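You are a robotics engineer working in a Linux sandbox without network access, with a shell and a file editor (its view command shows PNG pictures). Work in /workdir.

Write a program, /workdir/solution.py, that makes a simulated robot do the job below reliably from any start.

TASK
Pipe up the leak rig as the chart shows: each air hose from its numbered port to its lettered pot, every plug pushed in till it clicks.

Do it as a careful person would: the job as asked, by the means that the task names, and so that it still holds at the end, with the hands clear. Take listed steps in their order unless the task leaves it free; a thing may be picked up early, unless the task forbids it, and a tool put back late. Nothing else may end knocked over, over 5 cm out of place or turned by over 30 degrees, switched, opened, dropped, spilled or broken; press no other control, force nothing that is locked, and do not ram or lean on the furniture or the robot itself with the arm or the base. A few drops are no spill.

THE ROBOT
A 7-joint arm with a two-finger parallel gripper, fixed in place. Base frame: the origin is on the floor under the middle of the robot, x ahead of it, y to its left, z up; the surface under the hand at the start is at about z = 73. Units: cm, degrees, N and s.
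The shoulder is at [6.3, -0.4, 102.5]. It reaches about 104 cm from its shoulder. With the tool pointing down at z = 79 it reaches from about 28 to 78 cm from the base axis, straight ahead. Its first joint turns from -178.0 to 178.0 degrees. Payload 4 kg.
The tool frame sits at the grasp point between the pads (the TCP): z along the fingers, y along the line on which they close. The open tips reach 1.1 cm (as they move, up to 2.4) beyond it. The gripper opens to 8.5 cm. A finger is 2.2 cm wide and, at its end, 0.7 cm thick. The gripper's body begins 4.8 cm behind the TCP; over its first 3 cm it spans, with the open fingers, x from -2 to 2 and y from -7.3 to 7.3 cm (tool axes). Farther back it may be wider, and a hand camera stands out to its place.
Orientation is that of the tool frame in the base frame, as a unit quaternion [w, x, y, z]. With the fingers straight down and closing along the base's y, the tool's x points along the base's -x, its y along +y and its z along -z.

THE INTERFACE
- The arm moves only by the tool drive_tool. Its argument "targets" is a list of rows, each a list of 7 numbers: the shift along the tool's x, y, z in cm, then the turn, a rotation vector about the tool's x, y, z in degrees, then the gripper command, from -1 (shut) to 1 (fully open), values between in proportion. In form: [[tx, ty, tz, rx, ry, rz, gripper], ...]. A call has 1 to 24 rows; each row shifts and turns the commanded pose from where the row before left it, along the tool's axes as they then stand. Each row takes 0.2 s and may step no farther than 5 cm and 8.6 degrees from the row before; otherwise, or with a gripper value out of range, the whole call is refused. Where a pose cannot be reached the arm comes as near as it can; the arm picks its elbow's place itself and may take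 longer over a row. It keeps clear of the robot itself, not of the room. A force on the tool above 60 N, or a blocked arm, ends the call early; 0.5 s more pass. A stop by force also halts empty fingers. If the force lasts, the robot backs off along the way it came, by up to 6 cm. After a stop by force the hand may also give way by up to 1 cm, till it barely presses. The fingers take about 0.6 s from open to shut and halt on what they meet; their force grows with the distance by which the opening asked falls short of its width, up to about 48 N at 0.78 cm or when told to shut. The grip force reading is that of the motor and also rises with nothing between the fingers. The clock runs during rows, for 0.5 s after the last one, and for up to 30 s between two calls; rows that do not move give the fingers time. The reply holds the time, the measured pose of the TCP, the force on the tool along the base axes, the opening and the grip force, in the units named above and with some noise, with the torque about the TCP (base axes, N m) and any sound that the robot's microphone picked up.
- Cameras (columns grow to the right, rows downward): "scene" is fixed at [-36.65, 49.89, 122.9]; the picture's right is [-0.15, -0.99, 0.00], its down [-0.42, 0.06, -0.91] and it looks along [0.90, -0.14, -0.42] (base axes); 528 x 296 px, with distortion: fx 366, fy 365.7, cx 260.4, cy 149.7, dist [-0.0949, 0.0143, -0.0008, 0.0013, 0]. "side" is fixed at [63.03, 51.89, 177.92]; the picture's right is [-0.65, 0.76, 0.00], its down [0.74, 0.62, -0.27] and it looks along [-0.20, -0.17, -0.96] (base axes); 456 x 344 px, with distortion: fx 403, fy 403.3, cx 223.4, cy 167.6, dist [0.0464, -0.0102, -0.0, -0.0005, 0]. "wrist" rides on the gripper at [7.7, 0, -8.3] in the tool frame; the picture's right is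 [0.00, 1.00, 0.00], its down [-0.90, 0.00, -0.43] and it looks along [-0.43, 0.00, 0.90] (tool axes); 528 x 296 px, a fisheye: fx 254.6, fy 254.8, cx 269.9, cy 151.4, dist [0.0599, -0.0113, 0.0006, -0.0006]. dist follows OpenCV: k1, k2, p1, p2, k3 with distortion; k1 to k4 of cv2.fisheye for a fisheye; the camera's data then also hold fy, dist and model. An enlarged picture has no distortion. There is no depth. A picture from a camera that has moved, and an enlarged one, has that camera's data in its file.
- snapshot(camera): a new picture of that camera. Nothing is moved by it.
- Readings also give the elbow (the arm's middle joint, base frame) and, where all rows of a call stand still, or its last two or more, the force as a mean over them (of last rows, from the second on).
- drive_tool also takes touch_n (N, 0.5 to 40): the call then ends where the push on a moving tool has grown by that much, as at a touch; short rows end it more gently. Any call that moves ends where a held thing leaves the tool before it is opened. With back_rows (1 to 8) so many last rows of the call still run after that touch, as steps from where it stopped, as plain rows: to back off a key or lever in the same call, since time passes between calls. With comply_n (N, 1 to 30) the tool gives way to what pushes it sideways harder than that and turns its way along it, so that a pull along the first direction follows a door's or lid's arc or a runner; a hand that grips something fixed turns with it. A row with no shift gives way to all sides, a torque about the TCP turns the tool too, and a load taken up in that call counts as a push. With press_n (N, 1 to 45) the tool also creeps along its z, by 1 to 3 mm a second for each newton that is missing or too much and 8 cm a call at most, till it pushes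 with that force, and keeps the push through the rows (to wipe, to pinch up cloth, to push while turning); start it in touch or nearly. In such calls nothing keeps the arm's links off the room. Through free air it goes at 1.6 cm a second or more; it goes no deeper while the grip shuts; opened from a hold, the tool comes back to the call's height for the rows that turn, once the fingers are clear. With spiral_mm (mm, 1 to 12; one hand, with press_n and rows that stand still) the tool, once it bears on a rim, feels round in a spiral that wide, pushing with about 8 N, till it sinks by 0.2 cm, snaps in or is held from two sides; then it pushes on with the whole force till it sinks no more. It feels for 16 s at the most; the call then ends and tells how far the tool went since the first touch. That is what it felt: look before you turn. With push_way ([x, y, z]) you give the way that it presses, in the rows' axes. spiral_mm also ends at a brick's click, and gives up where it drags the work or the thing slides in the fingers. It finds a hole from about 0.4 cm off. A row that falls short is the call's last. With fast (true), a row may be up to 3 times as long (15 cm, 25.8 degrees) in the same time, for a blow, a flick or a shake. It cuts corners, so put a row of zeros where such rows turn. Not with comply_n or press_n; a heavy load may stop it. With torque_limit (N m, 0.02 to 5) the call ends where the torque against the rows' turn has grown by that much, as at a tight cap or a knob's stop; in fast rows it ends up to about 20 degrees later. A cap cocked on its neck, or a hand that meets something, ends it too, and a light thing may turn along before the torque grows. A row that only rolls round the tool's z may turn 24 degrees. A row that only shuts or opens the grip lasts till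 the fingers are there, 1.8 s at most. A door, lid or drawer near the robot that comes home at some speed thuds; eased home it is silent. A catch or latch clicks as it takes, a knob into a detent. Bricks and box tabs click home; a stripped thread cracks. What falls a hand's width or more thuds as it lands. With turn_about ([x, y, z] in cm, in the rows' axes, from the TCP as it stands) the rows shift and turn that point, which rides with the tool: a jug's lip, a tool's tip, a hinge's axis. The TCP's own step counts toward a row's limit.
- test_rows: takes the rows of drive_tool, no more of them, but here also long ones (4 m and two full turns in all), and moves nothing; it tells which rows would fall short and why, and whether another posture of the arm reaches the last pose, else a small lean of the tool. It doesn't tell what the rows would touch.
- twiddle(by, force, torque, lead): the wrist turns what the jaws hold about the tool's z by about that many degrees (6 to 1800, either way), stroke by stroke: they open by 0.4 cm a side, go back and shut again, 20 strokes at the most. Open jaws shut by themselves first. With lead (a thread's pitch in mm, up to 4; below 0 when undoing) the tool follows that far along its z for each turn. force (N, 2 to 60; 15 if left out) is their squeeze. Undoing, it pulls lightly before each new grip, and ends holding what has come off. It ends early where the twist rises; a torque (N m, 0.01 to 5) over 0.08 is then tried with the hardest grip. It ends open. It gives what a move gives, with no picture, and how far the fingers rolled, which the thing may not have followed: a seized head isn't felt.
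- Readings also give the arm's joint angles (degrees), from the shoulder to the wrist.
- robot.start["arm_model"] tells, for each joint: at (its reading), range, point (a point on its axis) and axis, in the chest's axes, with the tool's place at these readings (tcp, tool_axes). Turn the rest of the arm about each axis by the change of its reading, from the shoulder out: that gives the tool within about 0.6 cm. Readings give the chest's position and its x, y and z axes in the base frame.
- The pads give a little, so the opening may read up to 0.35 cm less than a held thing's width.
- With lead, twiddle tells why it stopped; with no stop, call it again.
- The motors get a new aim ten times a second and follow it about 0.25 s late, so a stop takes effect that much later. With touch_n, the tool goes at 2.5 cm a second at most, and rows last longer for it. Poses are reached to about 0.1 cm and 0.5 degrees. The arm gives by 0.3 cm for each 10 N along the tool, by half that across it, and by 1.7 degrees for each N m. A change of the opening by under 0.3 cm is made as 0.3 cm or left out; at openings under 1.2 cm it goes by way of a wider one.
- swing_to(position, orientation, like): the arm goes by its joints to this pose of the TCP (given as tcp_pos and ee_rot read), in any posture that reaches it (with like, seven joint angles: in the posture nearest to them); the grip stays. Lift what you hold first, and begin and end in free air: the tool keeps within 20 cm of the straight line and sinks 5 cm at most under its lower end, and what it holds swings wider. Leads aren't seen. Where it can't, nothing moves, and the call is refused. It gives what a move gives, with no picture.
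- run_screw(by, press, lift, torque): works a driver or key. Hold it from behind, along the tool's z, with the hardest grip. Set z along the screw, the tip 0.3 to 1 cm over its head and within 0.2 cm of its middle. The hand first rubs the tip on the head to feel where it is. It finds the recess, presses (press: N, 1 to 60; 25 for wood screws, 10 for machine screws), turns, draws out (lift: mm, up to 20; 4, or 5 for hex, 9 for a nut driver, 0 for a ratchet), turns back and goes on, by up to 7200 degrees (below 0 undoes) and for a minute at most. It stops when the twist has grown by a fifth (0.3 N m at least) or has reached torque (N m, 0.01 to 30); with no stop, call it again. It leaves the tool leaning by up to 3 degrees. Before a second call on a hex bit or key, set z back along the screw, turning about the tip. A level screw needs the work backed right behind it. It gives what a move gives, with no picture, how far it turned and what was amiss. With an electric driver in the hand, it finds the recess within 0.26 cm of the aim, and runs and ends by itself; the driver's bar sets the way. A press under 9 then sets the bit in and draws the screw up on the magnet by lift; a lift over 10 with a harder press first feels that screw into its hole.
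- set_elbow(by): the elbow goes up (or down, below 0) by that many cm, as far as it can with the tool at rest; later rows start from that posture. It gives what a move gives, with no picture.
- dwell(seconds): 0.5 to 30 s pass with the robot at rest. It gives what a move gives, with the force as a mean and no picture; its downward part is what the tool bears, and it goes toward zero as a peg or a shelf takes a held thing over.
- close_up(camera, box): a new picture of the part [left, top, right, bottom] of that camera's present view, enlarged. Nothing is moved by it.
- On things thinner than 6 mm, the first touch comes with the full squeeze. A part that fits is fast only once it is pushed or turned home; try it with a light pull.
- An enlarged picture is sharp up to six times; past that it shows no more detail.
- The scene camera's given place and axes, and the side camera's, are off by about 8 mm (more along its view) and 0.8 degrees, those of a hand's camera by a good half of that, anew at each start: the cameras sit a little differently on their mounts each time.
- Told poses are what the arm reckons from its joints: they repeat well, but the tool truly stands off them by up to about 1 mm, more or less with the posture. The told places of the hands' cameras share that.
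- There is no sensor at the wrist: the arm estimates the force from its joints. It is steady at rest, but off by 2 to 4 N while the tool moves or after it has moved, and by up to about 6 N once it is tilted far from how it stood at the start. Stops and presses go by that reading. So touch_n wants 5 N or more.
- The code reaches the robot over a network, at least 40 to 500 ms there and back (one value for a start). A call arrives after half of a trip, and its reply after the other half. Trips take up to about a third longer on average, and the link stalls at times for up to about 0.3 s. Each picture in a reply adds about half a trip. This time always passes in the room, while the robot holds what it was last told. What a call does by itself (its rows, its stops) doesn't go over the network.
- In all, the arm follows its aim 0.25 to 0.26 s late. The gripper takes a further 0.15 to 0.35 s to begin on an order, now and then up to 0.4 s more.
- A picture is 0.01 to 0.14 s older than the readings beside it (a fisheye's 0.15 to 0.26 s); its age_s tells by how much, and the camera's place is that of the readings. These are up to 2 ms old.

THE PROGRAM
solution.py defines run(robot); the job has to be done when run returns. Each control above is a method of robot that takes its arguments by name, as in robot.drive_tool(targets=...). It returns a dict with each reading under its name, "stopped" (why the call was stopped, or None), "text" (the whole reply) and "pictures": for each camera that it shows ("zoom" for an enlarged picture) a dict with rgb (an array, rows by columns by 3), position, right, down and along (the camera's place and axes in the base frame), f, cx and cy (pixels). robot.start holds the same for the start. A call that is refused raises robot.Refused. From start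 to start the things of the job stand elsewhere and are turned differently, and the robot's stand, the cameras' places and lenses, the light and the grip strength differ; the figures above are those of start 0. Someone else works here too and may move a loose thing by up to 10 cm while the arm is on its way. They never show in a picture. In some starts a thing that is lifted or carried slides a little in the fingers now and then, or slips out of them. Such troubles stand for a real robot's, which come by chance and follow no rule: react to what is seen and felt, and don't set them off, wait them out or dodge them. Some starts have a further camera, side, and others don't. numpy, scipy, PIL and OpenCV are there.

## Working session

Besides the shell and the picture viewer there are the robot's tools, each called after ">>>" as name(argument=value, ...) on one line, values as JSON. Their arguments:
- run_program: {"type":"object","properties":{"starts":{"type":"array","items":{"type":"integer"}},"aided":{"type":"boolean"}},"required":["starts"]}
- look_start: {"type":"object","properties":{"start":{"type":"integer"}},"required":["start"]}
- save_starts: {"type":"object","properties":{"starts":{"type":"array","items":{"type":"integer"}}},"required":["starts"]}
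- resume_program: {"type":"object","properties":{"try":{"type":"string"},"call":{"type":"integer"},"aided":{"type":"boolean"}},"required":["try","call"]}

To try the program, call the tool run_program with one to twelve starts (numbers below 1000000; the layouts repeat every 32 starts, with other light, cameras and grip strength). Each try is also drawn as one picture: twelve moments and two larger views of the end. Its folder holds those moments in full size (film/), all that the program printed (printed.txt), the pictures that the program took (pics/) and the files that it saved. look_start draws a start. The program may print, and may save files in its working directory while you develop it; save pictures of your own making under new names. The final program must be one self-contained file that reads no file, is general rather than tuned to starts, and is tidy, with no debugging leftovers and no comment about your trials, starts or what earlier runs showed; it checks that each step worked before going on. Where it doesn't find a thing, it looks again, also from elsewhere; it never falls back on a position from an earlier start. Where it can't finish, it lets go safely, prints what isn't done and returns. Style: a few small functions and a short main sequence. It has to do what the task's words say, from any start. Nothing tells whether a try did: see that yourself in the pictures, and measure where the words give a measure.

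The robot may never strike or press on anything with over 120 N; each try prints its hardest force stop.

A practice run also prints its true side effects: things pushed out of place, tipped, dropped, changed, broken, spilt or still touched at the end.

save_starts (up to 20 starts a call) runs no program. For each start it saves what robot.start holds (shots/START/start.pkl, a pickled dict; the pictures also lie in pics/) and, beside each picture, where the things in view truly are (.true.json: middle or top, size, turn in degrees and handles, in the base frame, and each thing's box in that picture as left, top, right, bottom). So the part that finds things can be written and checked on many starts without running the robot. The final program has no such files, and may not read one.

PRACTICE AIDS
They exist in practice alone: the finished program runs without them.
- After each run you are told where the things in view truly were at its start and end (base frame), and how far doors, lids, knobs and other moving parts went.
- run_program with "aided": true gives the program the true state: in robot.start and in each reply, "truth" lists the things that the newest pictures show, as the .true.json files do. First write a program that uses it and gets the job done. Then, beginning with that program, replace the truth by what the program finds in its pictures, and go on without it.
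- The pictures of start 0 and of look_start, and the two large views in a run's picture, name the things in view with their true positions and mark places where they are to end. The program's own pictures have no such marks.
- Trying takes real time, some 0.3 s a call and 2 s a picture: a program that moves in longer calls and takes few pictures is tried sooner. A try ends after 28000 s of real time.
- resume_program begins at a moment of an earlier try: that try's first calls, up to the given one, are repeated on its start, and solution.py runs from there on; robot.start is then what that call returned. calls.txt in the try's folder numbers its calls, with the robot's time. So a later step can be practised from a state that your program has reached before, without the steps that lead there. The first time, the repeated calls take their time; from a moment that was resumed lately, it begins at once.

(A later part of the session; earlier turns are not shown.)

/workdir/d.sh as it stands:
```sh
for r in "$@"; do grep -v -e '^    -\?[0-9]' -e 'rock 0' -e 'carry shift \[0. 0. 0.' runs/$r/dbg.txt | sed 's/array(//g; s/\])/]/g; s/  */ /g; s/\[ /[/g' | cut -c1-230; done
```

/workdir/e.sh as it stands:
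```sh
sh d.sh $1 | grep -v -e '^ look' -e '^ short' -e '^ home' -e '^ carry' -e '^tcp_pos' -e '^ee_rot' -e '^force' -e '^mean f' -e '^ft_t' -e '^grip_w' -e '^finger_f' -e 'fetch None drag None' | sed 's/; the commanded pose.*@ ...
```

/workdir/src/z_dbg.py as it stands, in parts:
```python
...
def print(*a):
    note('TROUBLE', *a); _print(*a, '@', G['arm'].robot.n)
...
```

```bash
cd /workdir && sh e.sh 032_start2061 | head -120; python3 land2.py 031 032 030 029
```

```text
rig [35.39 29.57 73.03 -44.63 0.08 0.35 -0.13 0.53 -0.31 -0.66] 68 0.006911197596319692 0.027908065046577245
== state 0 call 69 t=160 real=120
yellow D [([21.64, -2.92, 0.78], [-0.93, 0.36, 0.01], 1.0), ([20.07, -7.01, 0.77], [-0.93, 0.36, 0. ], 1.0)] (42, 3.4, -0.0, [0.7, -0.7], 1.0, 2.9, [-24., 61., -17., 93., -26., 61., 145.])
 lean [-1. -0.08 0. ] far end [23.37 -0.51 0.75] [52. 51. -19. 82. 58. 76. 45.] 1.5
 heard snap @ 131
== state 1 call 138 t=276 real=255
yellow 2 [([26.04, 4.68, 1.6 ], [0.64, -0.72, -0.28], 1.0)] (42, 3.4, -0.11, [0.5, -0.8], 1.0, 5.6, [33., 59., 0., 74., 31., 67., -147.])
 lean [-0.9 0.43 0. ] far end [6. 13. 6.05] [63. 56. -18. 76. 35. 91. 18.] 1.2
 !! drive_tool stopped in row 3: the force on the tool changed by as much as was asked @ 198
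 !! drive_tool stopped in row 2: the force on the tool changed by as much as was asked @ 213
 !! drive_tool stopped in row 2: the force on the tool changed by as much as was asked @ 214
TROUBLE yellow hose, socket 2: the plug did not click
== state 2 call 221 t=417 real=514
 standing [-0.03 0.1 -0.59] [0. -0.05 -1. ] 0.41
yellow 2 [([-6.03, 0.1 , 5.06], [0. , -0.05, -1. ], 0.41)] (35, 3.4, -0.05, [0., -1.], 0.8, 2.9, [64., 45., -21., 109., 59., 59., 31.])
TROUBLE yellow hose, socket 2: the plug did not click
== state 3 call 266 t=508 real=605
 standing [0.06 0.04 -1.47] [0.06 0.03 -1. ] 0.19
 standing [0.01 -0.05 -0.9 ] [-0.06 0.1 -0.99] 0.1
yellow 2 [([-1.59, -1.05, 5.58], [0.75, -0.28, -0.6 ], 0.75), ([-3.6 , -0.65, 6.73], [-0.83, 0.34, 0.44], 0.51)] (35, 3.4, 0.1, [-0., -1.], 0.9, 6.0, [43., 43., -22., 99., 31., 60., -142.])
 lean [-0.9 0.43 0. ] far end [6. 13. 6.05] [59. 51. -19. 82. 34. 83. 19.] 0.6
 rock 5
 heard snap @ 352
== state 4 call 372 t=701 real=796
black 5 [([-26.02, 19.47, 0.75], [0.99, -0.11, 0.01], 0.98), ([-26.54, 15.12, 0.75], [0.99, -0.11, 0.01], 0.91)] (66, 3.4, 0.0, [0.4, -0.9], 1.0, 6.4, [83., 76., 15., 31., 4., 89., -129.])
 lean [-0.82 -0.57 0. ] far end [32.27 -8.55 0.75] [73. 55. 0. 138. 103. 68. -13.] 3.3
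 heard snap @ 431
== state 5 call 437 t=812 real=938
TROUBLE black hose, socket C: no loose plug shows
== state 6 call 465 t=871 real=984
TROUBLE black hose, socket C: no loose plug shows
== state 7 call 566 t=1071 real=1145
black C [] None
 fetch None drag (-70, 3.4, -0.01, [0.1, -1. ], 1.0, 0.9, [23., 29., -0., 114., -5., 34., 39.])
 lay at [26.74 -6.22 0.75] [0.92 -0.39 0. ] 0.9980771513209815 [22.77 39.07 0.01 109. 34.45 37.18 61.06]
TROUBLE black hose, socket C: the hose caught on something
== state 8 call 610 t=1162 real=1234
black C [] None
TROUBLE black hose, socket C: the black plug can't be reached
== state 9 call 717 t=1382 real=1408
black C [] None
TROUBLE black hose, socket C: the black plug can't be reached
== state 10 call 745 t=1441 real=1453
black C [] None
 fetch None drag (70, 3.4, -0.12, [0.3, -0.9], 1.0, 3.7, [42., 56., -18., 85., -17., 46., 96.])
TROUBLE black hose, socket C: the fingers closed to 1.48 cm instead of 0.44
== state 11 call 857 t=1668 real=1621
black C [] None
TROUBLE black hose, socket C: the black plug can't be reached
== state 12 call 884 t=1719 real=1657
black C [] None
 fetch None drag (-90, 3.4, -0.39, [0.9, -0.5], 0.9, -1.2, [-23., 59., 0., 116., -59., 64., 149.])
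 lay at [26.74 -6.22 0.75] [0.79 -0.61 0. ] 0.5710177358614899 [8.35 38.24 -0. 105.79 0.01 35.97 89.14]
TROUBLE black hose, socket C: the hose caught on something
== state 13 call 1026 t=1996 real=1900
red 1 [([-22.08, -6.23, 0.75], [1. , 0.04, -0. ], 1.0), ([-22.26, -1.85, 0.76], [1. , 0.04, -0.01], 1.0)] (35, 3.4, -0.0, [0.8, -0.6], 1.0, 2.5, [97., 72., 0., 62., 32., 92., -152.])
 lean [-0.71 -0.7 0. ] far end [-27.45 15.66 0.75] [88. 35. 0. 119. 59. 43. 41.] 1.6
 heard snap @ 1089
== state 14 call 1096 t=2113 real=2039
red B [([-17.42, 13.15, 0.95], [-0.86, 0.48, -0.16], 1.0)] None
 fetch (105, 3.4, -0.0, [-0.4, -0.9], 1.0, 1.4, [70., 69., 0., 46., 14., 85., 32.]) drag None
 lay at [-29.37 13.51 0.75] [-0.79 0.61 0. ] 0.58973335176333 [75.84 69.23 0.02 35.09 5.36 89.37 20.95]
== state 15 call 1138 t=2183 real=2117
red B [([-18.54, 9.88, 0.91], [-0.98, 0.17, -0.13], 1.0)] (58, 2.6, 0.24, [0.4, -0.9], 1.0, 7.5, [67., 47., 21., 111., 93., -34., -25.])
 lean [-1. 0.09 0. ] far end [-12. 0. 4.05] [82. 70. 16. 50. 33. 96. 51.] 2.4
 heard snap @ 1193
 !! refused swing_to it found no way there; nothing [95. 16. 47. 89. 20. 78. -113.] [113. 12. 58. 105. 12. 63. -153.]
 !! refused swing_to it found no way there; nothing [95. 16. 47. 89. 20. 78. -113.] [104. 14. 52. 97. 16. 70. -133.]
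 !! refused swing_to it found no way there; nothing [95. 16. 47. 89. 20. 78. -113.] [100. 15. 49. 93. 18. 74. -123.]
 !! refused swing_to it found no way there; nothing [96. 14. 44. 93. 20. 74. -125.] [104. 14. 52. 97. 16. 70. -133.]
 !! refused swing_to it found no way there; nothing [91. 12. 34. 97. 21. 72. -139.] [113. 12. 58. 105. 12. 63. -153.]
 !! refused swing_to it found no way there; nothing [91. 12. 34. 97. 21. 72. -139.] [102. 12. 46. 101. 17. 67. -146.]
 !! refused swing_to it found no way there; nothing [90. 10. 30. 100. 20. 68. -150.] [113. 12. 58. 105. 12. 63. -153.]
== state 16 call 1220 t=2332 real=2259
green A [([-21.89, 2.68, 0.8 ], [1., -0., -0.], 0.98), ([-22.01, 7.99, 0.8 ], [1. , 0.07, -0. ], 0.98)] (35, 3.4, 0.0, [0.8, -0.6], 1.0, 2.6, [99., 77., 15., 51., 21., 95., -141.])
 lean [1. 0.08 0. ] far end [-34. 13.14 0.75] [48. 49. 20. 79. -51. 74. -50.] 1.2
 heard snap @ 1283
== state 17 call 1291 t=2451 real=2393
green 3 [([-31.18, 15.42, 0.82], [-0.87, 0.48, -0.05], 0.97)] (42, 3.4, -0.0, [0.7, -0.7], 1.0, 2.1, [58., 55., 0., 102., 74., -34., -33.])
 lean [0.9 -0.43 0. ] far end [-12. 13. 6.05] [13. 37. 0. 119. -61. 49. -31.] 1.5
 heard snap @ 1345
== state 18 call 1367 t=2589 real=2525
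blue E [([22.22, 8.57, 0.8 ], [-0.97, -0.23, -0. ], 1.0), ([23.01, 4.82, 0.8 ], [-0.98, -0.19, 0. ], 1.0)] (42, 2.6, 0.0, [0.7, -0.7], 1.0, 3.5, [-2., 81., -15., 35., -14., 103., 142.])
 lean [-1. 0.09 0. ] far end [25.28 -4.54 0.75] [46. 54. -19. 76. 56. 80. 45.] 2.5
 heard snap @ 1425
== state 19 call 1432 t=2688 real=2642
blue 4 [([17.26, 7.59, 1.04], [-0.01, -0.97, -0.24], 0.81)] (50, 2.6, 0.39, [0.4, -0.9], 0.9, 20.7, [22., 75., 0., 35., -6., 102., -145.])
 fetch (-105, 3.4, -0.24, [0.5, -0.9], 1.0, 7.0, [9., 47., 0., 110., -78., 29., 108.]) drag (-110, 3.4, -0.22, [0.3, -0.9], 0.8, 1.8, [-5., 55., -18., 122., 41., -38., -6.])
TROUBLE blue hose, socket 4: the fingers closed to 0.0 cm instead of 0.44
== state 20 call 1456 t=2740 real=2681
blue 4 [([17.35, 7.67, 1.05], [0.08, -0.97, -0.25], 0.81)] (50, 2.6, 0.39, [0.4, -0.9], 0.9, 41.3, [23., 76., 0., 34., -4., 103., -142.])
 fetch (75, 3.4, 0.24, [-0., -1.], 1.0, 11.5, [19., 54., 0., 78., -14., 57., -137.]) drag (-90, 2.6, -0.38, [0.4, -0.9], 0.9, 5.1, [0., 53., -19., 89., -25., 37., 51.])
 lay at [24.63 3.18 0.75] [0.79 -0.61 0. ] 0.0 [4.14 46.51 -20.75 90.93 20.8 46.4 64.06]
== state 21 call 1493 t=2810 real=2753
blue 4 [([17.46, 8.31, 1.11], [0.15, -0.91, -0.38], 0.85)] (50, 3.4, 0.37, [0.6, -0.8], 0.8, 19.1, [23., 69., 0., 46., -5., 91., -135.])
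 fetch (-60, 3.4, -0.01, [0., -1.], 1.0, 5.6, [28., 53., 0., 77., 4., 57., 25.]) drag None
TROUBLE blue hose, socket 4: the plug is no longer where it was seen
== state 22 call 1514 t=2851 real=2785
blue 4 [([17.46, 8.35, 1.15], [0.15, -0.91, -0.38], 0.85)] (50, 3.4, 0.37, [0.6, -0.8], 0.8, 24.4, [23., 69., 0., 46., -5., 91., -135.])
 fetch (-75, 3.4, 0.1, [0.1, -1. ], 1.0, 8.7, [28., 45., -0., 98., 5., 28., 21.]) drag (-90, 3.4, -0.59, [0., -1.], 0.7, 4.5, [-1., 63., -17., 72., -33., 57., 59.])
 lay at [25.8 4.91 0.75] [1. -0.01 0. ] -0.4306151931873937 [4.71 48.26 -20.16 86.59 20.01 48.73 103.04]
== state 23 call 1551 t=2921 real=2865
blue 4 [([32.19, 9.14, 1.08], [0.86, 0.34, -0.37], 0.9)] (35, 3.4, -0.0, [0.6, -0.8], 1.0, 0.3, [14., 52., -19., 102., -89., -38., 53.])
 lean [0.96 -0.27 0. ] far end [12. 13. 6.05] [11. 39. 0. 107. -42. 55. -41.] 0.9
 heard snap @ 1602
== state 24 call 1634 t=3067 real=3003
black C [] None
 fetch None drag (-110, 3.4, 0.12, [0., -1.], 0.6, 0.3, [13., 59., 0., 81., -10., 91., -17.])
TROUBLE black hose, socket C: the fingers closed to 0.0 cm instead of 0.44
== state 25 call 1666 t=3133 real=3049
 !! other posture [25. -0. 0. 93. 3. 82. -25.] [10. -0. -14. 93. 3. 82. -24.]
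black C [] None
TROUBLE black hose, socket C: the black plug can't be reached
== state 26 call 1772 t=3349 real=3193
black C [] None
TROUBLE black hose, socket C: the black plug can't be reached
== state 27 call 1800 t=3408 real=3233
black C [] None
TROUBLE black hose, socket C: the black plug can't be reached
 !! refused swing_to it found no way there; nothing [86. 20. 38. 62. 5. 68. -72.] [100. 16. 48. 83. 9. 65. -112.]
yellowD
    -176 -39 -4 [20.1  8.7  1. ] a-51 art2059
    -175 -38 +4 [26.   4.7  1.6] a-48 art2061
    -175 -31 -4 [17.5  8.   1. ] a-63 art1019
    -175 -30 +4 [20.8  5.6  0.8] a-64 art1008
    -175 -30 +4 [24.2  6.7  1.1] a-48 _start5
    -175 -30 -4 [17.6 12.3  1.2] a-48 _start5
    -175 -23 +4 [17.5  9.7  1. ] a-59 art1020
    -174 -22 +4 [26.3  9.   1.1] a-41 art2074
    -166 -30 -4 [17.5 13.7  1.1] a-41 art2070
    -165 -30 +4 [17.5  9.6  1.1] a-60 art2056
    -165 -22 +4 [17.5  9.9  1.1] a-60 art1015
    -165 -22 -4 [18.7 11.2  1. ] a-49 art1013
    -164 -30 +4 [17.6  9.5  1.1] a-59 art1016
    -155 -38 +4 [17.7 12.   1.1] a-43 _start9
    -145 -22 -4 [17.7 10.2  1.2] a-49 start10
    -135 -38 ? [17.2  6.4  1. ] a-81 _start9
    -135 -30 ? [23.3  3.2  0.8] a-53 _start2
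    -125 -22 -16 none start14
    -15 150 -4 [-10.5  18.2   1. ] a-143 start14
    144 -31 -4 [19.8  7.6  1. ] a-57 _start1
    155 -37 +4 [19.4 -0.9  0.8] a-76 art2052
    155 -22 -4 [25.4  8.9  1. ] a-42 art1009
    164 -30 -4 [17.5  7.5  1.1] a-69 art1011
    164 -23 +4 [20.5  8.6  0.9] a-50 art2060
    165 -38 +4 [18.2  6.2  0.9] a-64 art2050
    165 -23 +4 [17.5  9.3  1.1] a-60 art1017
    175 -38 +4 [17.3  6.7  1. ] a-72 art1022
    175 -30 +4 [26.4  6.2  1.4] a-42 art2063
    175 -30 -4 [17.5  8.6  1.1] a-65 art1023
    175 -23 -4 [17.8  9.5  1. ] a-58 art2054
    175 -22 +4 [21.4  9.7  0.9] a-46 art2055
    175 -22 -4 [17.8  9.3  1.1] a-59 art2048
    175 -22 -4 [18.6  9.9  1.1] a-54 _start3
    176 -29 +4 [17.5  9.1  1.1] a-63 art1012
black5
    -166 22 ? [21.6  4.3  0.7] a64 art1020
    -165 -7 ? [31.3  0.4  0.7] a29 art1008
    -156 7 +4 [22.2  1.6  0.7] a51 art2060
    -145 -23 -4 none art2061
    -145 -15 +4 [19.   4.4  0.7] a74 start10
    -145 -15 -4 [27.7 -5.3  0.8] a12 _start3
    -145 -8 +4 [25.8 -3.7  0.8] a21 art2050
    -145 -7 +4 [25.4 -4.7  0.7] a16 _start2
    -145 -7 ? [25.4  5.4  0.8] a-20 art1023
    -145 0 -4 [25.4 -1.5  0.8] a31 art1022
    -145 7 -4 [25.1 -0.2  0.7] a36 art1017
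    -145 8 ? [18.5  0.9  1.6] a-5 _start5
    -145 23 -8 [27.6  6.2  0.6] a53 start14
    -134 -7 +7 [24.3  7.   1.1] a-11 art1012
    -126 -16 ? [23.   4.2  0.9] a-26 art2059
    -125 -15 +10 [22.9  7.4  0.8] a-12 art1013
    -125 -15 +10 [23.1  7.3  0.8] a-12 art2056
    -125 8 ? [23.8  9.7  0.9] a-2 _start5
    -125 15 ? [18.  21.8  0.9] a67 art1015
    -116 7 ? [20.4  6.6  0.9] a-2 _start9
    -84 8 +4 [20.5  8.   0.9] a-4 art2074
    -75 22 +8 [26.6 14.1  1.1] a17 art2054
    -65 30 +10 [18.6 11.9  0.9] a19 art2048
    -64 15 +4 [20.  0.  1.] a-17 art2052
    75 15 ? [17.8  8.3  1.5] a-95 start14
    144 22 +4 [17.5  0.2  0.9] a51 _start1
    145 0 ? [19.   1.3  0.8] a49 art2055
    155 8 ? [18.3  2.4  0.9] a60 art1016
    155 15 ? [26.3  1.6  1.1] a40 art2063
    164 15 -4 [16.9  1.   1. ] a61 art1011
    165 -8 +11 [22.8 -2.   0.9] a33 art2070
    165 8 +13 [25.6 -0.   0.7] a34 art1009
    175 7 ? [33.  -4.8  0.7] a-28 _start9
red1
    -135 135 +4 [-17.4  13.2   0.9] a151 art2061
    -135 135 -4 [-17.2  11.1   1. ] a159 art1009
    -125 142 +4 [-18.5   4.6   1.1] a158 art1022
    -125 143 -4 [-16.    4.9   1.6] a150 _start2
    -125 143 -4 [-16.9   3.7   1. ] a162 art2048
    -125 150 +4 [-16.8   3.5   1.1] a166 art1013
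    -125 150 +4 [-16.8   5.5   1.1] a148 start14
    -125 150 -4 [-16.7   5.8   1.1] a144 start14
    -125 173 -3 [-25.9   7.    1.2] a173 _start3
    -116 150 +3 [-24.1   9.2   1.1] a153 art1020
    -115 -180 +4 [-21.5   2.6   1.2] a177 _start5
    -115 -180 +4 [-26.3   4.2   1. ] a-178 _start5
    -115 143 +5 [-16.6   5.9   1.2] a149 art2063
    -115 180 +4 [-19.8  -1.4   1.3] a170 art2054
    -106 149 +4 [-16.6   7.    1.3] a156 art1019
    -105 -180 -4 [-18.8  -0.3   1.5] a166 art1008
    -105 157 -4 [-22.8   6.5   0.8] a174 art2070
    -104 -172 +4 [-21.4  -0.8   1.2] a175 art2055
    -104 158 +3 [-19.7   7.    0.8] a155 start10
    -95 -180 -4 [-17.7  -1.2   0.9] a-140 art1015
    -95 -172 -4 [-18.1  -2.    0.8] a-139 art1016
    -86 179 +4 [-18.5  -3.6   1. ] a-128 art2059
    -34 -164 +4 [-20.6  -2.9   0.8] a-133 art1012
    -14 -172 +4 [-16.5  -5.1   0.9] a-95 art2074
    -6 142 -4 [-16.8  16.8   0.7] a75 _start1
    -5 -180 +4 [-32.5   2.    0.7] a159 art2056
    -5 143 +4 [-23.9  15.2   0.7] a102 art2052
    -5 172 -4 [-30.7   9.5   1. ] a134 _start9
    5 172 -4 [-31.7   4.5   1. ] a144 _start9
    15 142 -4 [-23.4   6.8   1.3] a105 art2050
    64 179 -4 [-28.    4.1   1. ] a129 art2060
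    75 -165 +4 [-28.2  -1.4   0.8] a146 art1023
    85 180 -4 [-17.5   1.    1. ] a126 art1011
    95 -173 +4 [-23.6  -2.7   0.9] a143 art1017
greenA
    -176 -158 +4 [-23.5   3.3   1.4] a172 art2060
    -135 172 +4 [-17.4  12.    1. ] a153 art2070
    -125 -173 ? [-15.   14.9   2.1] a-161 _start9
    -116 180 -3 [-24.2  16.3   0.8] a-160 art1020
    -115 -180 +4 [-19.3  11.6   1.1] a168 art2055
    -115 -172 +4 [-16.6  10.    1.2] a164 start14
    -115 -172 +4 [-18.   10.5   1.2] a169 art1016
    -115 180 +4 [-17.   13.    1.1] a-153 art2054
    -115 180 +4 [-17.7  10.9   1. ] a173 art1017
    -106 180 +8 [-22.2  21.3   0.7] a-170 _start9
    -105 -157 +4 [-17.1   8.7   1. ] a-122 _start5
    -105 180 +4 [-16.9  12.3   1.1] a-145 art1022
    -95 -180 +4 [-17.1  13.    1. ] a-154 start14
    -85 -180 +3 [-24.2  17.6   1.1] a-154 art1008
    -76 -174 -6 [-17.7  11.8   1.1] a-143 art2059
    -75 -165 +4 [-16.8  10.3   1. ] a-121 art2048
    -75 173 +2 [-16.8  12.7   1. ] a-128 art2063
    -74 -179 +4 [-17.1  11.4   1.1] a-129 art1012
    -65 -180 -2 [-25.2  12.    1. ] a-137 _start3
    -65 -165 -2 [-27.9   7.4   1. ] a-127 art1013
    -64 -164 ? [-27.5  17.1   0.8] a125 art2074
    -25 173 -12 none art1015
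    -16 172 +4 none art1019
    -14 -165 +7 [-25.5   8.3   1. ] a162 start10
    5 180 +5 [-31.2  15.4   0.8] a151 art2061
    15 -157 +4 [-25.4  11.3   1. ] a-136 _start2
    15 -157 -4 [-25.4   9.7   1. ] a-128 art1009
    15 173 ? [-18.2  15.4   1.3] a-114 _start5
    25 -172 +4 [-26.   19.4   0.9] a116 art1023
    25 -150 +4 [-27.4   7.5   1. ] a-126 art2050
    54 179 -4 [-27.4  14.4   1. ] a131 _start1
    65 -172 +4 [-28.4  11.2   1. ] a146 art2052
    175 -135 -4 [-20.1  -1.3   1.5] a-166 art1011
blueE
    -166 -31 +3 [20.3  8.3  1. ] a-70 art2059
    -166 -23 -9 [25.4  2.2  0.9] a-71 art2070
    -165 -23 +4 [18.7  8.8  1.1] a-75 art2050
    -165 -7 ? [31.2 15.5  0.8] a31 art2056
    -155 0 ? [24.8 18.9  0.8] a69 _start3
    -145 -53 ? [18.5 -0.2  0.7] a-99 _start1
    -144 -29 -4 [31.3 10.4  0.8] a13 art2074
    -115 -30 +6 [18.   8.5  1. ] a-55 art2055
    -106 -16 +4 [18.   9.5  0.9] a-50 art1019
    -106 -15 -4 [17.8  9.9  1. ] a-60 _start9
    -105 -22 +8 [17.7  9.6  1.1] a-58 _start5
    -105 -15 +5 [17.9 12.8  1.1] a-23 _start5
    -104 -37 -9 [25.4 12.8  0.9] a-40 art1012
    -85 0 +11 [18.2 11.9  1. ] a-30 art1013
    -85 7 -11 [17.4 14.9  1.3] a-2 art2054
    -85 15 +12 [18.  14.2  1.1] a-13 art1017
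    -85 15 ? [17.8 14.7  1.2] a-11 art1015
    -75 -22 +4 [18.1  8.   1.1] a-55 start10
    -75 -15 -8 [21.1 17.1  1. ] a-24 start14
    -64 -30 +4 [18.5  6.5  1.3] a2 art2052
    -56 -16 -4 [17.7  8.9  1.1] a11 art2060
    -55 -7 -8 [18.5  9.8  1. ] a-43 art1016
    -55 22 +10 [17.9 14.7  1.1] a-2 art1020
    -15 -15 +4 [20.7  6.3  1.7] a27 _start9
    -5 -30 +4 [17.9 12.1  1. ] a19 art1008
    -5 -30 -4 [17.4 10.1  1.7] a44 art1023
    5 -38 -4 [21.8 -0.3  1.4] a-10 art1011
    125 -22 +5 [25.6 16.6  0.9] a58 art1009
    155 -37 +4 [28.8 17.   0.8] a48 _start2
    165 -15 ? [21.7 20.7  0.8] a79 art2063
    175 -53 +4 [17.3  7.6  1. ] a-91 art2061
    175 15 ? [29.1 13.3  0.7] a42 art2048
green3
    15 158 ? none _start5
```

```bash
cd /workdir && cat pushes.py snaps.py chk_stage.py; python3 pushes.py 032 | head -60
```

```text
import sys,re,glob
for f in sorted(glob.glob(f'runs/{sys.argv[1]}*/dbg.txt')):
    print(f); out=''; last=None
    for l in open(f):
        m=re.match(r'    (-?[\d.]+) \[ *(\S+) +(\S+) +(\S+) *\] (\S*)',l)
        if m:
            if l!=last: out+=(' |' if m[2]==m[3]==m[4]=='0.' else f' {m[1][:4].lstrip("0")}/{float(m[4]):.0f}'+('*' if m[5] and not m[5][0].isdigit() else ''))
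            last=l
        elif l.startswith('   rock') and l.split()[1]!='0': out+=' R'+l.split()[1]
        elif re.match(r'(red|blue|green|black|yellow) \w ',l):
            if '/' in out: print(out)
            out=' '.join(l.split()[:2])
    print(out)
import sys,re,glob
for f in sorted(sum([glob.glob(f'runs/{p}*/dbg.txt') for p in sys.argv[1:]],[])):
    out=[]
    for t in open(f).read().split('== state')[1:]:
        h=re.search(r'^(red|blue|green|black|yellow) (\w) ',t,re.M)
        R=re.findall(r'^    (-?[\d.]+) \[ *(\S+) +(\S+) +(\S+) *\] (\S*) (\S+)',t,re.M)
        if not R: continue
        s=[r for r in R if 'snap' in r[4]]
        out.append(f"{h[2]}:{float(s[0][3]):.0f}{'s' if float(s[0][5])<1.2 else ''}" if s else f"{h[2]}:{'S!' if 'heard snap' in t else '--'}")
    print(f.split('/')[1][-4:],*out)
from dev import *
for f in sorted(glob.glob('runs/03[01]*/log.pkl')):
    r=f.split('/')[1]; d=load(r); out=[]
    for i,s in enumerate(d['states']):
        if s['args'][2] is None and s['args'][3]==0 and s['args'][0] in('black','green','blue') and s['args'][1] in '5AE':
            arm,b=state_of(d,i); c=s['args'][0]
            sp,ax,co=staging_spots(arm,b,c,level_hold(90,.6,1),np.zeros(3))
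            out.append(f"{c[:3]} {b.local(sp[0]-TRAIL*ax[0])[:2].round().astype(int)}>{b.local(sp[0])[:2].round().astype(int)} {co[0]:.1f}")
    print(r[-7:],' | '.join(out))
runs/032_start2048/dbg.txt
yellow D | .01/1 .12/3 .2/6 .23/8 .29/10 .29/12 .29/12 .53/13 .53/16 .58/19 R5 .63/18 .63/22 .65/27 .87/28 1.13/28* 1.14/32* 1.14/35*
yellow 2 | .08/0 .16/3 .21/5 .26/7 .45/8 .48/11 .57/13 .57/13 .6/18 .75/21 .75/26 1.12/24* 1.12/30* 1.14/35*
black 5 | .03/-1 .03/3 .03/7 .03/10 .03/13 | .05/2 .04/6 .04/9 .04/12 | .06/0 .19/3 .24/6 .26/7 .37/8 .56/8 .56/10 .6/12 .61/15 .65/15 .66/20 .71/23 .72/27 .74/33 .97/34 1.16/36 1.67/34*
black C | -0.0/-1 .18/-1 .25/2 .3/4 .41/6 .55/6 .6/8 .6/9 .64/12 .69/14 .71/14 .73/17 .94/19 1.22/18* 1.24/22* 1.24/26* 1.25/30* 1.25/35*
red 1 | .02/-0 .17/1 .24/3 .3/6 .35/9 .58/10 .6/12 .6/12 .66/17 .69/21 .76/25 .77/28 1.23/28* 1.23/31* 1.25/36*
red B | .04/0 .14/2 .18/4 .23/6 .28/8 .34/9 .56/10 .57/12 .57/15 .59/15 .63/18 .64/20 .76/23 .76/27 .77/30 .78/34 1.21/33*
green A | .02/-0 .16/0 .27/3 .38/6 .46/7 .56/8 .61/10 .64/12 .66/14 .67/14 .71/16 .87/18 1.16/19* 1.19/23* 1.2/27* 1.2/29* 1.22/33*
green 3 | -0.0/0 -0.0/3 -0.0/8 -0.0/11 -0.0/14 | .02/1 .05/5 .26/5 .33/7 .37/8 .54/10 .57/13 .6/14 .64/19 .71/22 .95/25 1.08/27* 1.13/30* 1.15/35*
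blue E | .09/0 .14/2 .18/5 .22/6 .27/8 .52/9 .52/10 .53/12 .55/14 .57/14 .58/18 .67/20 .68/24 .69/28 .97/29 1.15/30* 1.17/33*
blue 4 | .07/0 .06/3 .02/7 .02/10 .03/14 | .06/0 .06/5 .06/9 .06/12 | .08/-1 .19/1 .27/4 .35/8 .41/11 .61/11 .61/14 .61/14 .68/17 .71/22 .74/27 .82/31 1.19/29* 1.2/34*
runs/032_start2050/dbg.txt
yellow D | .07/-0 .12/3 .18/4 .26/6 .3/8 .35/11 .55/11 .55/14 .56/13 .62/16 .63/20 .75/24 1.14/24* 1.15/26* 1.16/31* 1.17/35*
yellow 2 | .01/2 .13/3 .17/6 .25/8 .49/9 .5/11 .54/14 .54/14 .59/18 .6/25 .68/29 .69/34 .85/37 1.18/37 1.28/40 1.38/42 1.4/46 | .78/4 .66/6 .66/11 .66/15 .66/21 .67/26 .67/31 .68/36 .69/41 .73/46
yellow 2 | .48/0 .59/3 .52/5 .52/10 .52/11 .53/15 .53/23 .54/26 .54/33 .56/38 .57/43 .58/49
yellow 2 | -0.4/2 -0.4/5 -0.4/8 -0.4/12 | -0.3/1 -0.3/6 -0.3/9 -0.3/13 | -0.4/2 -0.4/6 -0.4/10 -0.4/13 | -0.3/3 -0.3/7 -0.3/10 -0.3/14 | -0.3/2 -0.3/6 -0.3/10 -0.3/13 | -0.3/3 -0.3/6 -0.3/10 -0.3/13 | -0.4/5 -0.4/8 -0.4/11 -0.4/15 | -0.3/4 -0.3/8 -0.3/12 -0.3/15 | -0.4/4 -0.4/7 -0.4/11 -0.4/15 | -0.2/3 -0.2/6 -0.2/10 -0.2/14 | -0.4/4 -0.4/7 -0.4/11 -0.4/14 | -0.2/4 -0.2/8 -0.2/10 -0.2/15 | -0.4/5 -0.4/8 -0.4/12 -0.4/15 | -0.2/3 -0.2/7 -0.2/12 | -0.4/4 -0.4/7 -0.4/11 -0.4/16
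black 5 | .06/0 .17/2 .27/6 .3/9 .53/8 .57/11 .62/15 .63/13 .67/19 .72/25 .79/28 1.19/27* 1.2/33*
black C | .01/2 .01/4 -0.0/7 .0/11 .01/12 .0/15 | .04/0 .05/3 .05/6 .06/9 .05/12 | .1/1 .17/2 .22/5 .28/7 .34/10 .34/12 .54/13 .55/13 .54/17 .55/20 R5 .65/19 .67/23 .81/25 1.08/27* 1.2/27* 1.2/33*
red 1 | .03/0 .16/2 .28/5 .33/8 .37/10 .56/10 .56/12 .58/14 .67/17 .74/21 .75/27 1.06/28 1.21/28* 1.23/34*
red B | .07/0 .21/2 .29/4 .35/6 .55/7 .56/10 .63/12 .68/14 .68/14 .73/17 .99/17 1.15/19* 1.16/23* 1.16/28* 1.18/32*
green A | .02/-0 .17/-0 .31/1 .43/4 .51/6 .66/6 .7/9 .75/10 .8/12 .81/13 .86/15 1.17/17* 1.32/17* 1.32/21* 1.33/25* 1.33/29* 1.34/33*
green 3 | .05/-0 .18/1 .25/4 .33/8 .38/10 .61/11 .62/13 .64/13 .68/18 .73/23 .82/27 .83/32 .83/37 1.26/35*
blue E | .01/-0 .13/1 .23/4 .25/6 .34/8 .55/8 .56/11 .6/13 .6/13 .63/16 .65/19 .74/23 .75/26 1.15/26* 1.16/28* 1.17/33*
blue 4 | .05/1 .21/3 .25/5 .39/7 .41/9 .6/10 .66/13 .66/12 .72/18 .77/22 1.2/18* 1.2/24* 1.2/30* 1.2/36*
yellow 2 | .04/0 .17/2 .24/4 .27/8 .35/11 .57/12 .58/11 .59/16 .65/20 .7/25 .9/28 1.18/26* 1.19/33*
runs/032_start2052/dbg.txt
yellow D | .04/1 .16/3 .23/5 .33/6 .5/8 .53/9 .56/12 .57/12 .64/17 .71/19 .71/23 .99/25 1.06/27* 1.17/31* 1.18/35*
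yellow 2 | -0.0/-0 .16/2 .24/5 .31/8 .32/10 .55/10 .57/14 .57/14 .62/19 .64/25 .77/28 .79/34 1.04/36 1.24/36 1.48/38 1.47/45 | .47/1 .64/3 .62/4 .62/8 .62/12 .62/16 .62/22 .63/28 .63/34 .64/40 1.0/38*
black 5 | .06/-0 .21/1 .29/4 .33/7 .38/9 .61/10 .64/12 .65/15 .7/16 .72/22 .79/26 1.15/28* 1.25/28* 1.25/35*
black C | .01/2 .02/5 .02/9 .01/12 .01/14 | .01/1 .0/4 .01/8 .01/11 .01/14 | -0.0/-1 .13/1 .2/4 .25/6 .3/9 .37/12 .37/14 .57/13 .58/16 .61/21 .62/24 .65/28 .73/31 .74/36 .76/40 1.17/39*
red 1 | .06/0 .21/0 .3/3 .36/6 .42/9 .47/10 .65/10 .7/14 .7/13 .75/19 .81/24 1.06/27 1.28/28* 1.29/34*
red B | .06/0 .23/2 .3/4 .37/6 .42/9 .62/9 .66/11 .66/13 .67/14 .71/18 .75/20 .86/24 .88/28 .89/32 1.33/29* 1.35/34*
green A | .07/1 .21/2 .26/4 .38/6 .4/7 .57/8 .59/10 .67/13 .67/14 .71/16 .77/21 1.0/20 1.22/22* 1.22/26* 1.23/32* 1.26/36*
green 3 | -0.0/-1 .19/-0 .29/2 .32/6 .39/9 .47/11 .66/12 .66/12 .68/15 .72/20 .82/24 .83/30 1.26/30* 1.27/36*
blue E | .03/-0 .02/3 .02/6 .02/9 .03/11 .03/15 | .02/2 .16/4 .2/6 .3/9 .34/10 .41/14 .55/11 .57/14 .61/18 .68/21 .69/25 .79/29 1.22/27* 1.26/31* 1.29/34*
blue 4 | .02/0 .19/0 .29/2 .36/5 .56/7 .59/8 .67/12 .69/16 .71/16 .88/20 1.13/21* 1.24/24* 1.25/31* 1.25/38*
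runs/032_start2054/dbg.txt
yellow D | .01/1 .02/4 .02/7 .01/10 .01/12 .02/14 | .03/1 .13/2 .23/5 .25/6 .31/9 .32/10 .55/10 .56/13 .56/13 .59/18 .6/21 .7/24 .69/27 .72/31 .98/31 1.17/32* 1.18/36*
yellow 2 | .06/-1 .18/1 .19/6 .18/9 .19/12 | .11/0 .15/2 .32/2 .36/4 .47/8 .51/10 .52/12 .68/14 .69/13 .7/18 .71/23 .73/28 .75/33 1.57/25* 1.59/28* 1.58/32*
black 5 | .05/0 .19/1 .23/3 .31/7 .33/9 .38/11 .44/13 .46/12 .68/14 .69/20 .75/23 .75/27 1.1/28 1.28/27* 1.28/33*
black C | .06/0 .18/1 .25/4 .29/6 .31/8 .38/10 .58/10 .61/12 .62/13 .64/15 .7/18 .77/22 .8/26 1.18/24* 1.19/29* 1.19/32*
red 1 | .07/0 .2/2 .3/4 .41/6 .55/6 .6/8 .65/11 .72/13 .74/13 .78/17 1.15/18* 1.25/20* 1.26/25* 1.27/29* 1.28/34*
red B | .05/-0 .2/1 .28/3 .33/5 .43/7 .56/8 .61/10 .66/12 .7/14 .7/14 .73/16 .79/19 1.08/20 1.23/22* 1.24/26* 1.24/29* 1.25/33*
green A | .09/-1 .21/1 .29/3 .36/6 .38/7 .58/8 .61/11 .62/12 .68/15 .72/14 .73/18 .77/22 .78/24 .85/28 .86/32 1.34/30* 1.35/32* 1.36/36*
green 3 | .08/0 .24/-0 .31/2 .37/4 .47/8 .65/8 .7/11 .73/14 .74/12 .77/17 .86/22 1.3/22* 1.31/25* 1.32/30* 1.34/35*
blue E | .02/-0 .24/-0 .27/2 .3/3 .45/4 .61/5 .61/6 .66/8 .7/10 .74/12 .74/12 .76/14 .84/16 1.29/15* 1.28/20* 1.29/24* 1.3/26* 1.3/30* 1.31/33*
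blue 4 | .04/-0 .23/-1 .32/3 .4/5 .46/8 .64/8 .66/11 .73/14 .74/14 .8/19 1.02/21 1.29/22* 1.3/26* 1.31/32*
runs/032_start2055/dbg.txt
yellow D | .06/0 .17/2 .22/4 .25/6 .31/8 .36/10 .58/10 .58/12 .59/12 .62/16 .68/19 .72/22 1.08/23* 1.17/23* 1.19/29* 1.19/32*
yellow 2 | .03/-1 .12/1 .12/4 .12/8 .12/11 .12/16 | .01/0 .16/2 .16/6 .15/10 .15/14 | .04/1 .22/0 .3/2 .35/4 .4/7 .42/10 .47/13 .49/13 .61/14 .62/21 .62/26 .62/31 .63/36 .76/40 1.02/40 1.25/41 1.47/43 2.0/39 | .49/0 .54/3 .53/4 .53/7 .53/11 .53/14 .54/19 .61/24 1.01/23* 1.02/29* 1.01/34*
black 5 | .0/-0 .19/2 .25/5 .33/7 .53/7 .54/10 .58/13 .58/13 .66/17 .77/21 .78/26 1.2/23* 1.21/29* 1.22/36*
black C | .06/-0 .16/1 .21/4 .24/5 .47/6 .49/8 .54/10 .57/12 .62/14 .62/15 .69/18 .69/21 .98/23 1.13/23* 1.14/27* 1.16/31* 1.25/34*
red 1 | -0.0/2 -0.0/6 -0.0/10 -0.0/13 | -0.0/2 -0.0/7 -0.0/10 -0.0/13 | -0.0/2 -0.0/5 -0.0/10 -0.0/11 -0.0/16 | -0.0/2 -0.0/6 -0.0/10 -0.0/13 | -0.0/3 -0.0/7 -0.0/11 -0.0/13 | -0.0/2 -0.0/6 -0.0/10 -0.0/12 -0.0/15 | -0.0/2 -0.0/7 -0.0/10 -0.0/14 | -0.0/1 -0.0/5 -0.0/8 -0.0/11 -0.0/15 | .03/1 .15/3 .21/6 .24/8 .32/11 .38/12 .4/14 .59/15 .59/20 .62/25 .65/29 .74/34 .86/36 1.09/37 1.7/32*
red B | .04/-1 .07/2 .21/2 .26/4 .33/6 .38/8 .58/7 .59/10 .62/13 .64/13 .7/16 .74/19 .78/23 1.21/21* 1.21/25* 1.21/29* 1.22/33*
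green A | -0.0/2 -0.0/5 -0.0/8 -0.0/11 -0.0/14 | -0.0/2 -0.0/6 -0.0/7 -0.0/10 -0.0/13 | -0.0/1 -0.0/4 .05/6 .29/6 .42/7 .51/9 .56/11 .58/15 .61/14 .64/16 .68/21 .95/22 1.11/22* 1.11/25* 1.11/29* 1.12/34*
green 3 | -0.0/-0 .12/2 .19/5 .24/8 .3/10 .47/10 .52/12 .53/12 .57/17 .64/22 .65/27 .76/32 .78/36 1.21/36*
blue E | .03/0 .11/2 .16/4 .22/8 .24/9 .26/10 .5/10 .51/12 .58/17 .58/17 .57/19 R5 .61/19 .65/25 .66/28 .77/31 .78/34 .96/35 1.33/36*
blue 4 | .02/1 .16/2 .26/4 .33/7 .56/8 .58/10 .65/12 .64/12 .72/17 1.03/19* 1.17/21* 1.17/26* 1.17/32* 1.2/37*
runs/032_start2056/dbg.txt
yellow D | .09/1 .16/1 .21/4 .22/6 .3/8 .32/7 .54/9 .55/11 .56/14 .57/14 .62/15 .63/19 .65/22 .78/24 .77/28 .78/31 .83/34 1.28/33*Traceback (most recent call last):
  File "/workdir/pushes.py", line 11, in <module>
    if '/' in out: print(out)
                   ~~~~~^^^^^
BrokenPipeError: [Errno 32] Broken pipe
```

```bash
cd /workdir && grep -h 'heard' runs/03*/dbg.txt | sed 's/@.*//' | sort | uniq -c; ls runs/032_start2050; grep -e '^  home D' -e '== state' -e TROUBLE runs/032_start2050/dbg.txt | cut -c1-120; echo; for r in 031_start1009:3 031_start1022:E 031_start1023:A 032_start2063:C 032_start2061:5; do echo $r; grep -e "^  home ${r#*:}" runs/${r%:*}/dbg.txt; done
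```

```text
    297    heard snap 
      5    heard thud 
calls.txt
dbg.txt
film
film.png
log.pkl
pics
printed.txt
solution.py
== state 0 call 62 t=132 real=102
== state 1 call 132 t=254 real=247
== state 2 call 174 t=325 real=325
TROUBLE yellow hose, socket 2: the plug did not click
== state 3 call 262 t=470 real=624
TROUBLE yellow hose, socket 2: the plug did not click
== state 4 call 309 t=560 real=741
TROUBLE yellow hose, socket 2: the plug did not find the hole
== state 5 call 470 t=799 real=1340
TROUBLE yellow hose, socket 2: the hose caught on something
== state 6 call 524 t=913 real=1476
TROUBLE yellow hose, socket 2: the hose caught on something
== state 7 call 564 t=990 real=1577
== state 8 call 599 t=1054 real=1666
  home D [ 0.06 -0.11  0.09] [-0.05  0.01 -1.  ] 0.95
== state 9 call 652 t=1146 real=1760
== state 10 call 717 t=1258 real=1898
  home D [ 0.05 -0.1   0.14] [-0.06  0.01 -1.  ] 0.96
== state 11 call 812 t=1424 real=2162
== state 12 call 878 t=1536 real=2294
  home D [ 0.06 -0.08  0.13] [-0.05  0.01 -1.  ] 0.95
== state 13 call 953 t=1668 real=2426
== state 14 call 1023 t=1784 real=2579
  home D [ 0.06 -0.08  0.01] [-0.04  0.01 -1.  ] 0.95
== state 15 call 1098 t=1922 real=2711
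== state 16 call 1164 t=2028 real=2874
== state 17 call 1201 t=2098 real=2946
  home D [ 0.01 -0.1   0.19] [-0.04 -0.02 -1.  ] 0.94
== state 18 call 1276 t=2236 real=3070
  home D [-0.02 -0.11  0.27] [-0.04  0.   -1.  ] 0.9
TROUBLE all ten plugs are home

031_start1009:3
  home 3 [-0.04  0.1   0.15] [ 0.06 -0.04 -1.  ] 0.31
  home 3 [-0.07  0.12  0.13] [ 0.05 -0.04 -1.  ] 0.32
031_start1022:E
  home E [0.01 0.   0.12] [ 0.03  0.03 -1.  ] 0.2
031_start1023:A
  home A [-0.02 -0.04  0.19] [-0.01  0.04 -1.  ] 0.2
  home A [-0.01 -0.02  0.24] [-0.01  0.05 -1.  ] 0.19
032_start2063:C
  home C [0.08 0.04 0.12] [-0.03 -0.   -1.  ] 0.74
  home C [0.1  0.05 0.18] [-0.03 -0.01 -1.  ] 0.75
  home C [0.08 0.05 0.17] [-0.04  0.   -1.  ] 0.73
  home C [0.11 0.05 0.14] [-0.03  0.02 -1.  ] 0.79
032_start2061:5
  home 5 [ 0.1  -0.09  0.06] [ 0.01  0.   -1.  ] 0.9
  home 5 [ 0.1  -0.07  0.03] [ 0.01  0.01 -1.  ] 0.87
  home 5 [ 0.11 -0.09  0.06] [ 0.02  0.01 -1.  ] 0.9
  home 5 [ 0.12 -0.11  0.02] [ 0.02 -0.   -1.  ] 0.9
  home 5 [ 0.09 -0.07  0.07] [ 0.    0.01 -1.  ] 0.85
  home 5 [ 0.09 -0.07  0.18] [-0.    0.01 -1.  ] 0.9
```

```bash
cd /workdir && cat > hz.py <<'E'
import re,glob,numpy as np
Z=[]
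for f in sorted(glob.glob('runs/03[12]*/dbg.txt')):
    for m in re.finditer(r'^  home (.) \[([^\]]*)\] \[([^\]]*)\] (\S+)',open(f).read(),re.M):
        d=np.array(m[2].split(),float); Z.append((d[2],float(m[4]),m[1],f.split('/')[1]))
z=np.array([a[0] for a in Z]); print(len(z),np.histogram(z,np.arange(-.3,.6,.05)))
for a in Z:
    if a[0]>.12: print(a)
E
python3 hz.py
```

```text
769 (array([  1,  10,  24,  51,  83, 128, 179, 174,  77,  33,   3,   6,   0,
         0,   0,   0,   0]), array([-3.00000000e-01, -2.50000000e-01, -2.00000000e-01, -1.50000000e-01,
       -1.00000000e-01, -5.00000000e-02, -5.55111512e-17,  5.00000000e-02,
        1.00000000e-01,  1.50000000e-01,  2.00000000e-01,  2.50000000e-01,
        3.00000000e-01,  3.50000000e-01,  4.00000000e-01,  4.50000000e-01,
        5.00000000e-01,  5.50000000e-01]))
(np.float64(0.15), 0.31, '3', '031_start1009')
(np.float64(0.13), 0.32, '3', '031_start1009')
(np.float64(0.13), 0.81, 'B', '031_start1011')
(np.float64(0.17), 0.61, 'C', '031_start1012')
(np.float64(0.17), 0.63, 'C', '031_start1012')
(np.float64(0.13), 0.84, '1', '031_start1012')
(np.float64(0.23), 0.78, 'B', '031_start1012')
(np.float64(0.26), 0.28, 'A', '031_start1012')
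(np.float64(0.17), 0.31, '3', '031_start1012')
(np.float64(0.13), 0.6, 'C', '031_start1012')
(np.float64(0.14), 0.83, '1', '031_start1012')
(np.float64(0.29), 0.76, 'B', '031_start1012')
(np.float64(0.27), 0.23, 'A', '031_start1012')
(np.float64(0.15), 0.22, '3', '031_start1012')
(np.float64(0.13), 0.61, '1', '031_start1012')
(np.float64(0.17), 0.64, 'B', '031_start1012')
(np.float64(0.25), 0.27, 'A', '031_start1012')
(np.float64(0.13), 0.12, '4', '031_start1015')
(np.float64(0.18), 0.25, '3', '031_start1016')
(np.float64(0.13), 0.66, 'C', '031_start1017')
(np.float64(0.16), 0.8, 'B', '031_start1017')
(np.float64(0.21), 0.19, '3', '031_start1017')
(np.float64(0.15), 0.12, '3', '031_start1017')
(np.float64(0.15), 0.07, '4', '031_start1017')
(np.float64(0.19), 0.2, 'A', '031_start1023')
(np.float64(0.14), 0.29, '3', '031_start1023')
(np.float64(0.24), 0.19, 'A', '031_start1023')
(np.float64(0.13), 0.28, '3', '031_start1023')
(np.float64(0.15), 0.17, 'E', '031_start1023')
(np.float64(0.16), 0.79, '5', '032_start2048')
(np.float64(0.18), 0.77, '5', '032_start2048')
(np.float64(0.15), 0.78, '5', '032_start2048')
(np.float64(0.25), 0.76, '5', '032_start2048')
(np.float64(0.13), 0.5, 'C', '032_start2048')
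(np.float64(0.14), 0.75, 'B', '032_start2048')
(np.float64(0.14), 0.96, 'D', '032_start2050')
(np.float64(0.13), 0.95, 'D', '032_start2050')
(np.float64(0.14), 0.71, 'C', '032_start2050')
(np.float64(0.15), 0.29, '3', '032_start2050')
(np.float64(0.19), 0.94, 'D', '032_start2050')
(np.float64(0.27), 0.9, 'D', '032_start2050')
(np.float64(0.13), 0.81, '5', '032_start2050')
(np.float64(0.13), 0.69, 'C', '032_start2050')
(np.float64(0.16), 0.08, 'E', '032_start2050')
(np.float64(0.14), 0.02, '4', '032_start2050')
(np.float64(0.19), 0.28, 'A', '032_start2052')
(np.float64(0.15), 0.3, 'A', '032_start2052')
(np.float64(0.14), 0.54, 'C', '032_start2054')
(np.float64(0.16), 0.27, 'A', '032_start2055')
(np.float64(0.13), 0.19, '3', '032_start2055')
(np.float64(0.14), 0.25, 'A', '032_start2055')
(np.float64(0.16), 0.4, 'A', '032_start2056')
(np.float64(0.15), 0.37, 'A', '032_start2056')
(np.float64(0.19), 0.22, 'A', '032_start2059')
(np.float64(0.14), 0.51, 'C', '032_start2060')
(np.float64(0.14), 0.51, 'C', '032_start2060')
(np.float64(0.19), 0.81, 'B', '032_start2060')
(np.float64(0.15), 0.78, 'B', '032_start2060')
(np.float64(0.13), 0.27, 'A', '032_start2060')
(np.float64(0.16), 0.66, '1', '032_start2061')
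(np.float64(0.14), 0.36, 'A', '032_start2061')
(np.float64(0.18), 0.9, '5', '032_start2061')
(np.float64(0.18), 0.75, 'C', '032_start2063')
(np.float64(0.17), 0.73, 'C', '032_start2063')
(np.float64(0.14), 0.79, 'C', '032_start2063')
(np.float64(0.17), 0.63, 'C', '032_start2070')
(np.float64(0.13), 0.65, 'C', '032_start2070')
(np.float64(0.14), 0.92, 'D', '032_start2070')
(np.float64(0.16), 0.65, 'C', '032_start2070')
(np.float64(0.17), 0.6, 'C', '032_start2070')
(np.float64(0.13), 0.36, 'A', '032_start2074')
(np.float64(0.14), 0.24, '3', '032_start2074')
```

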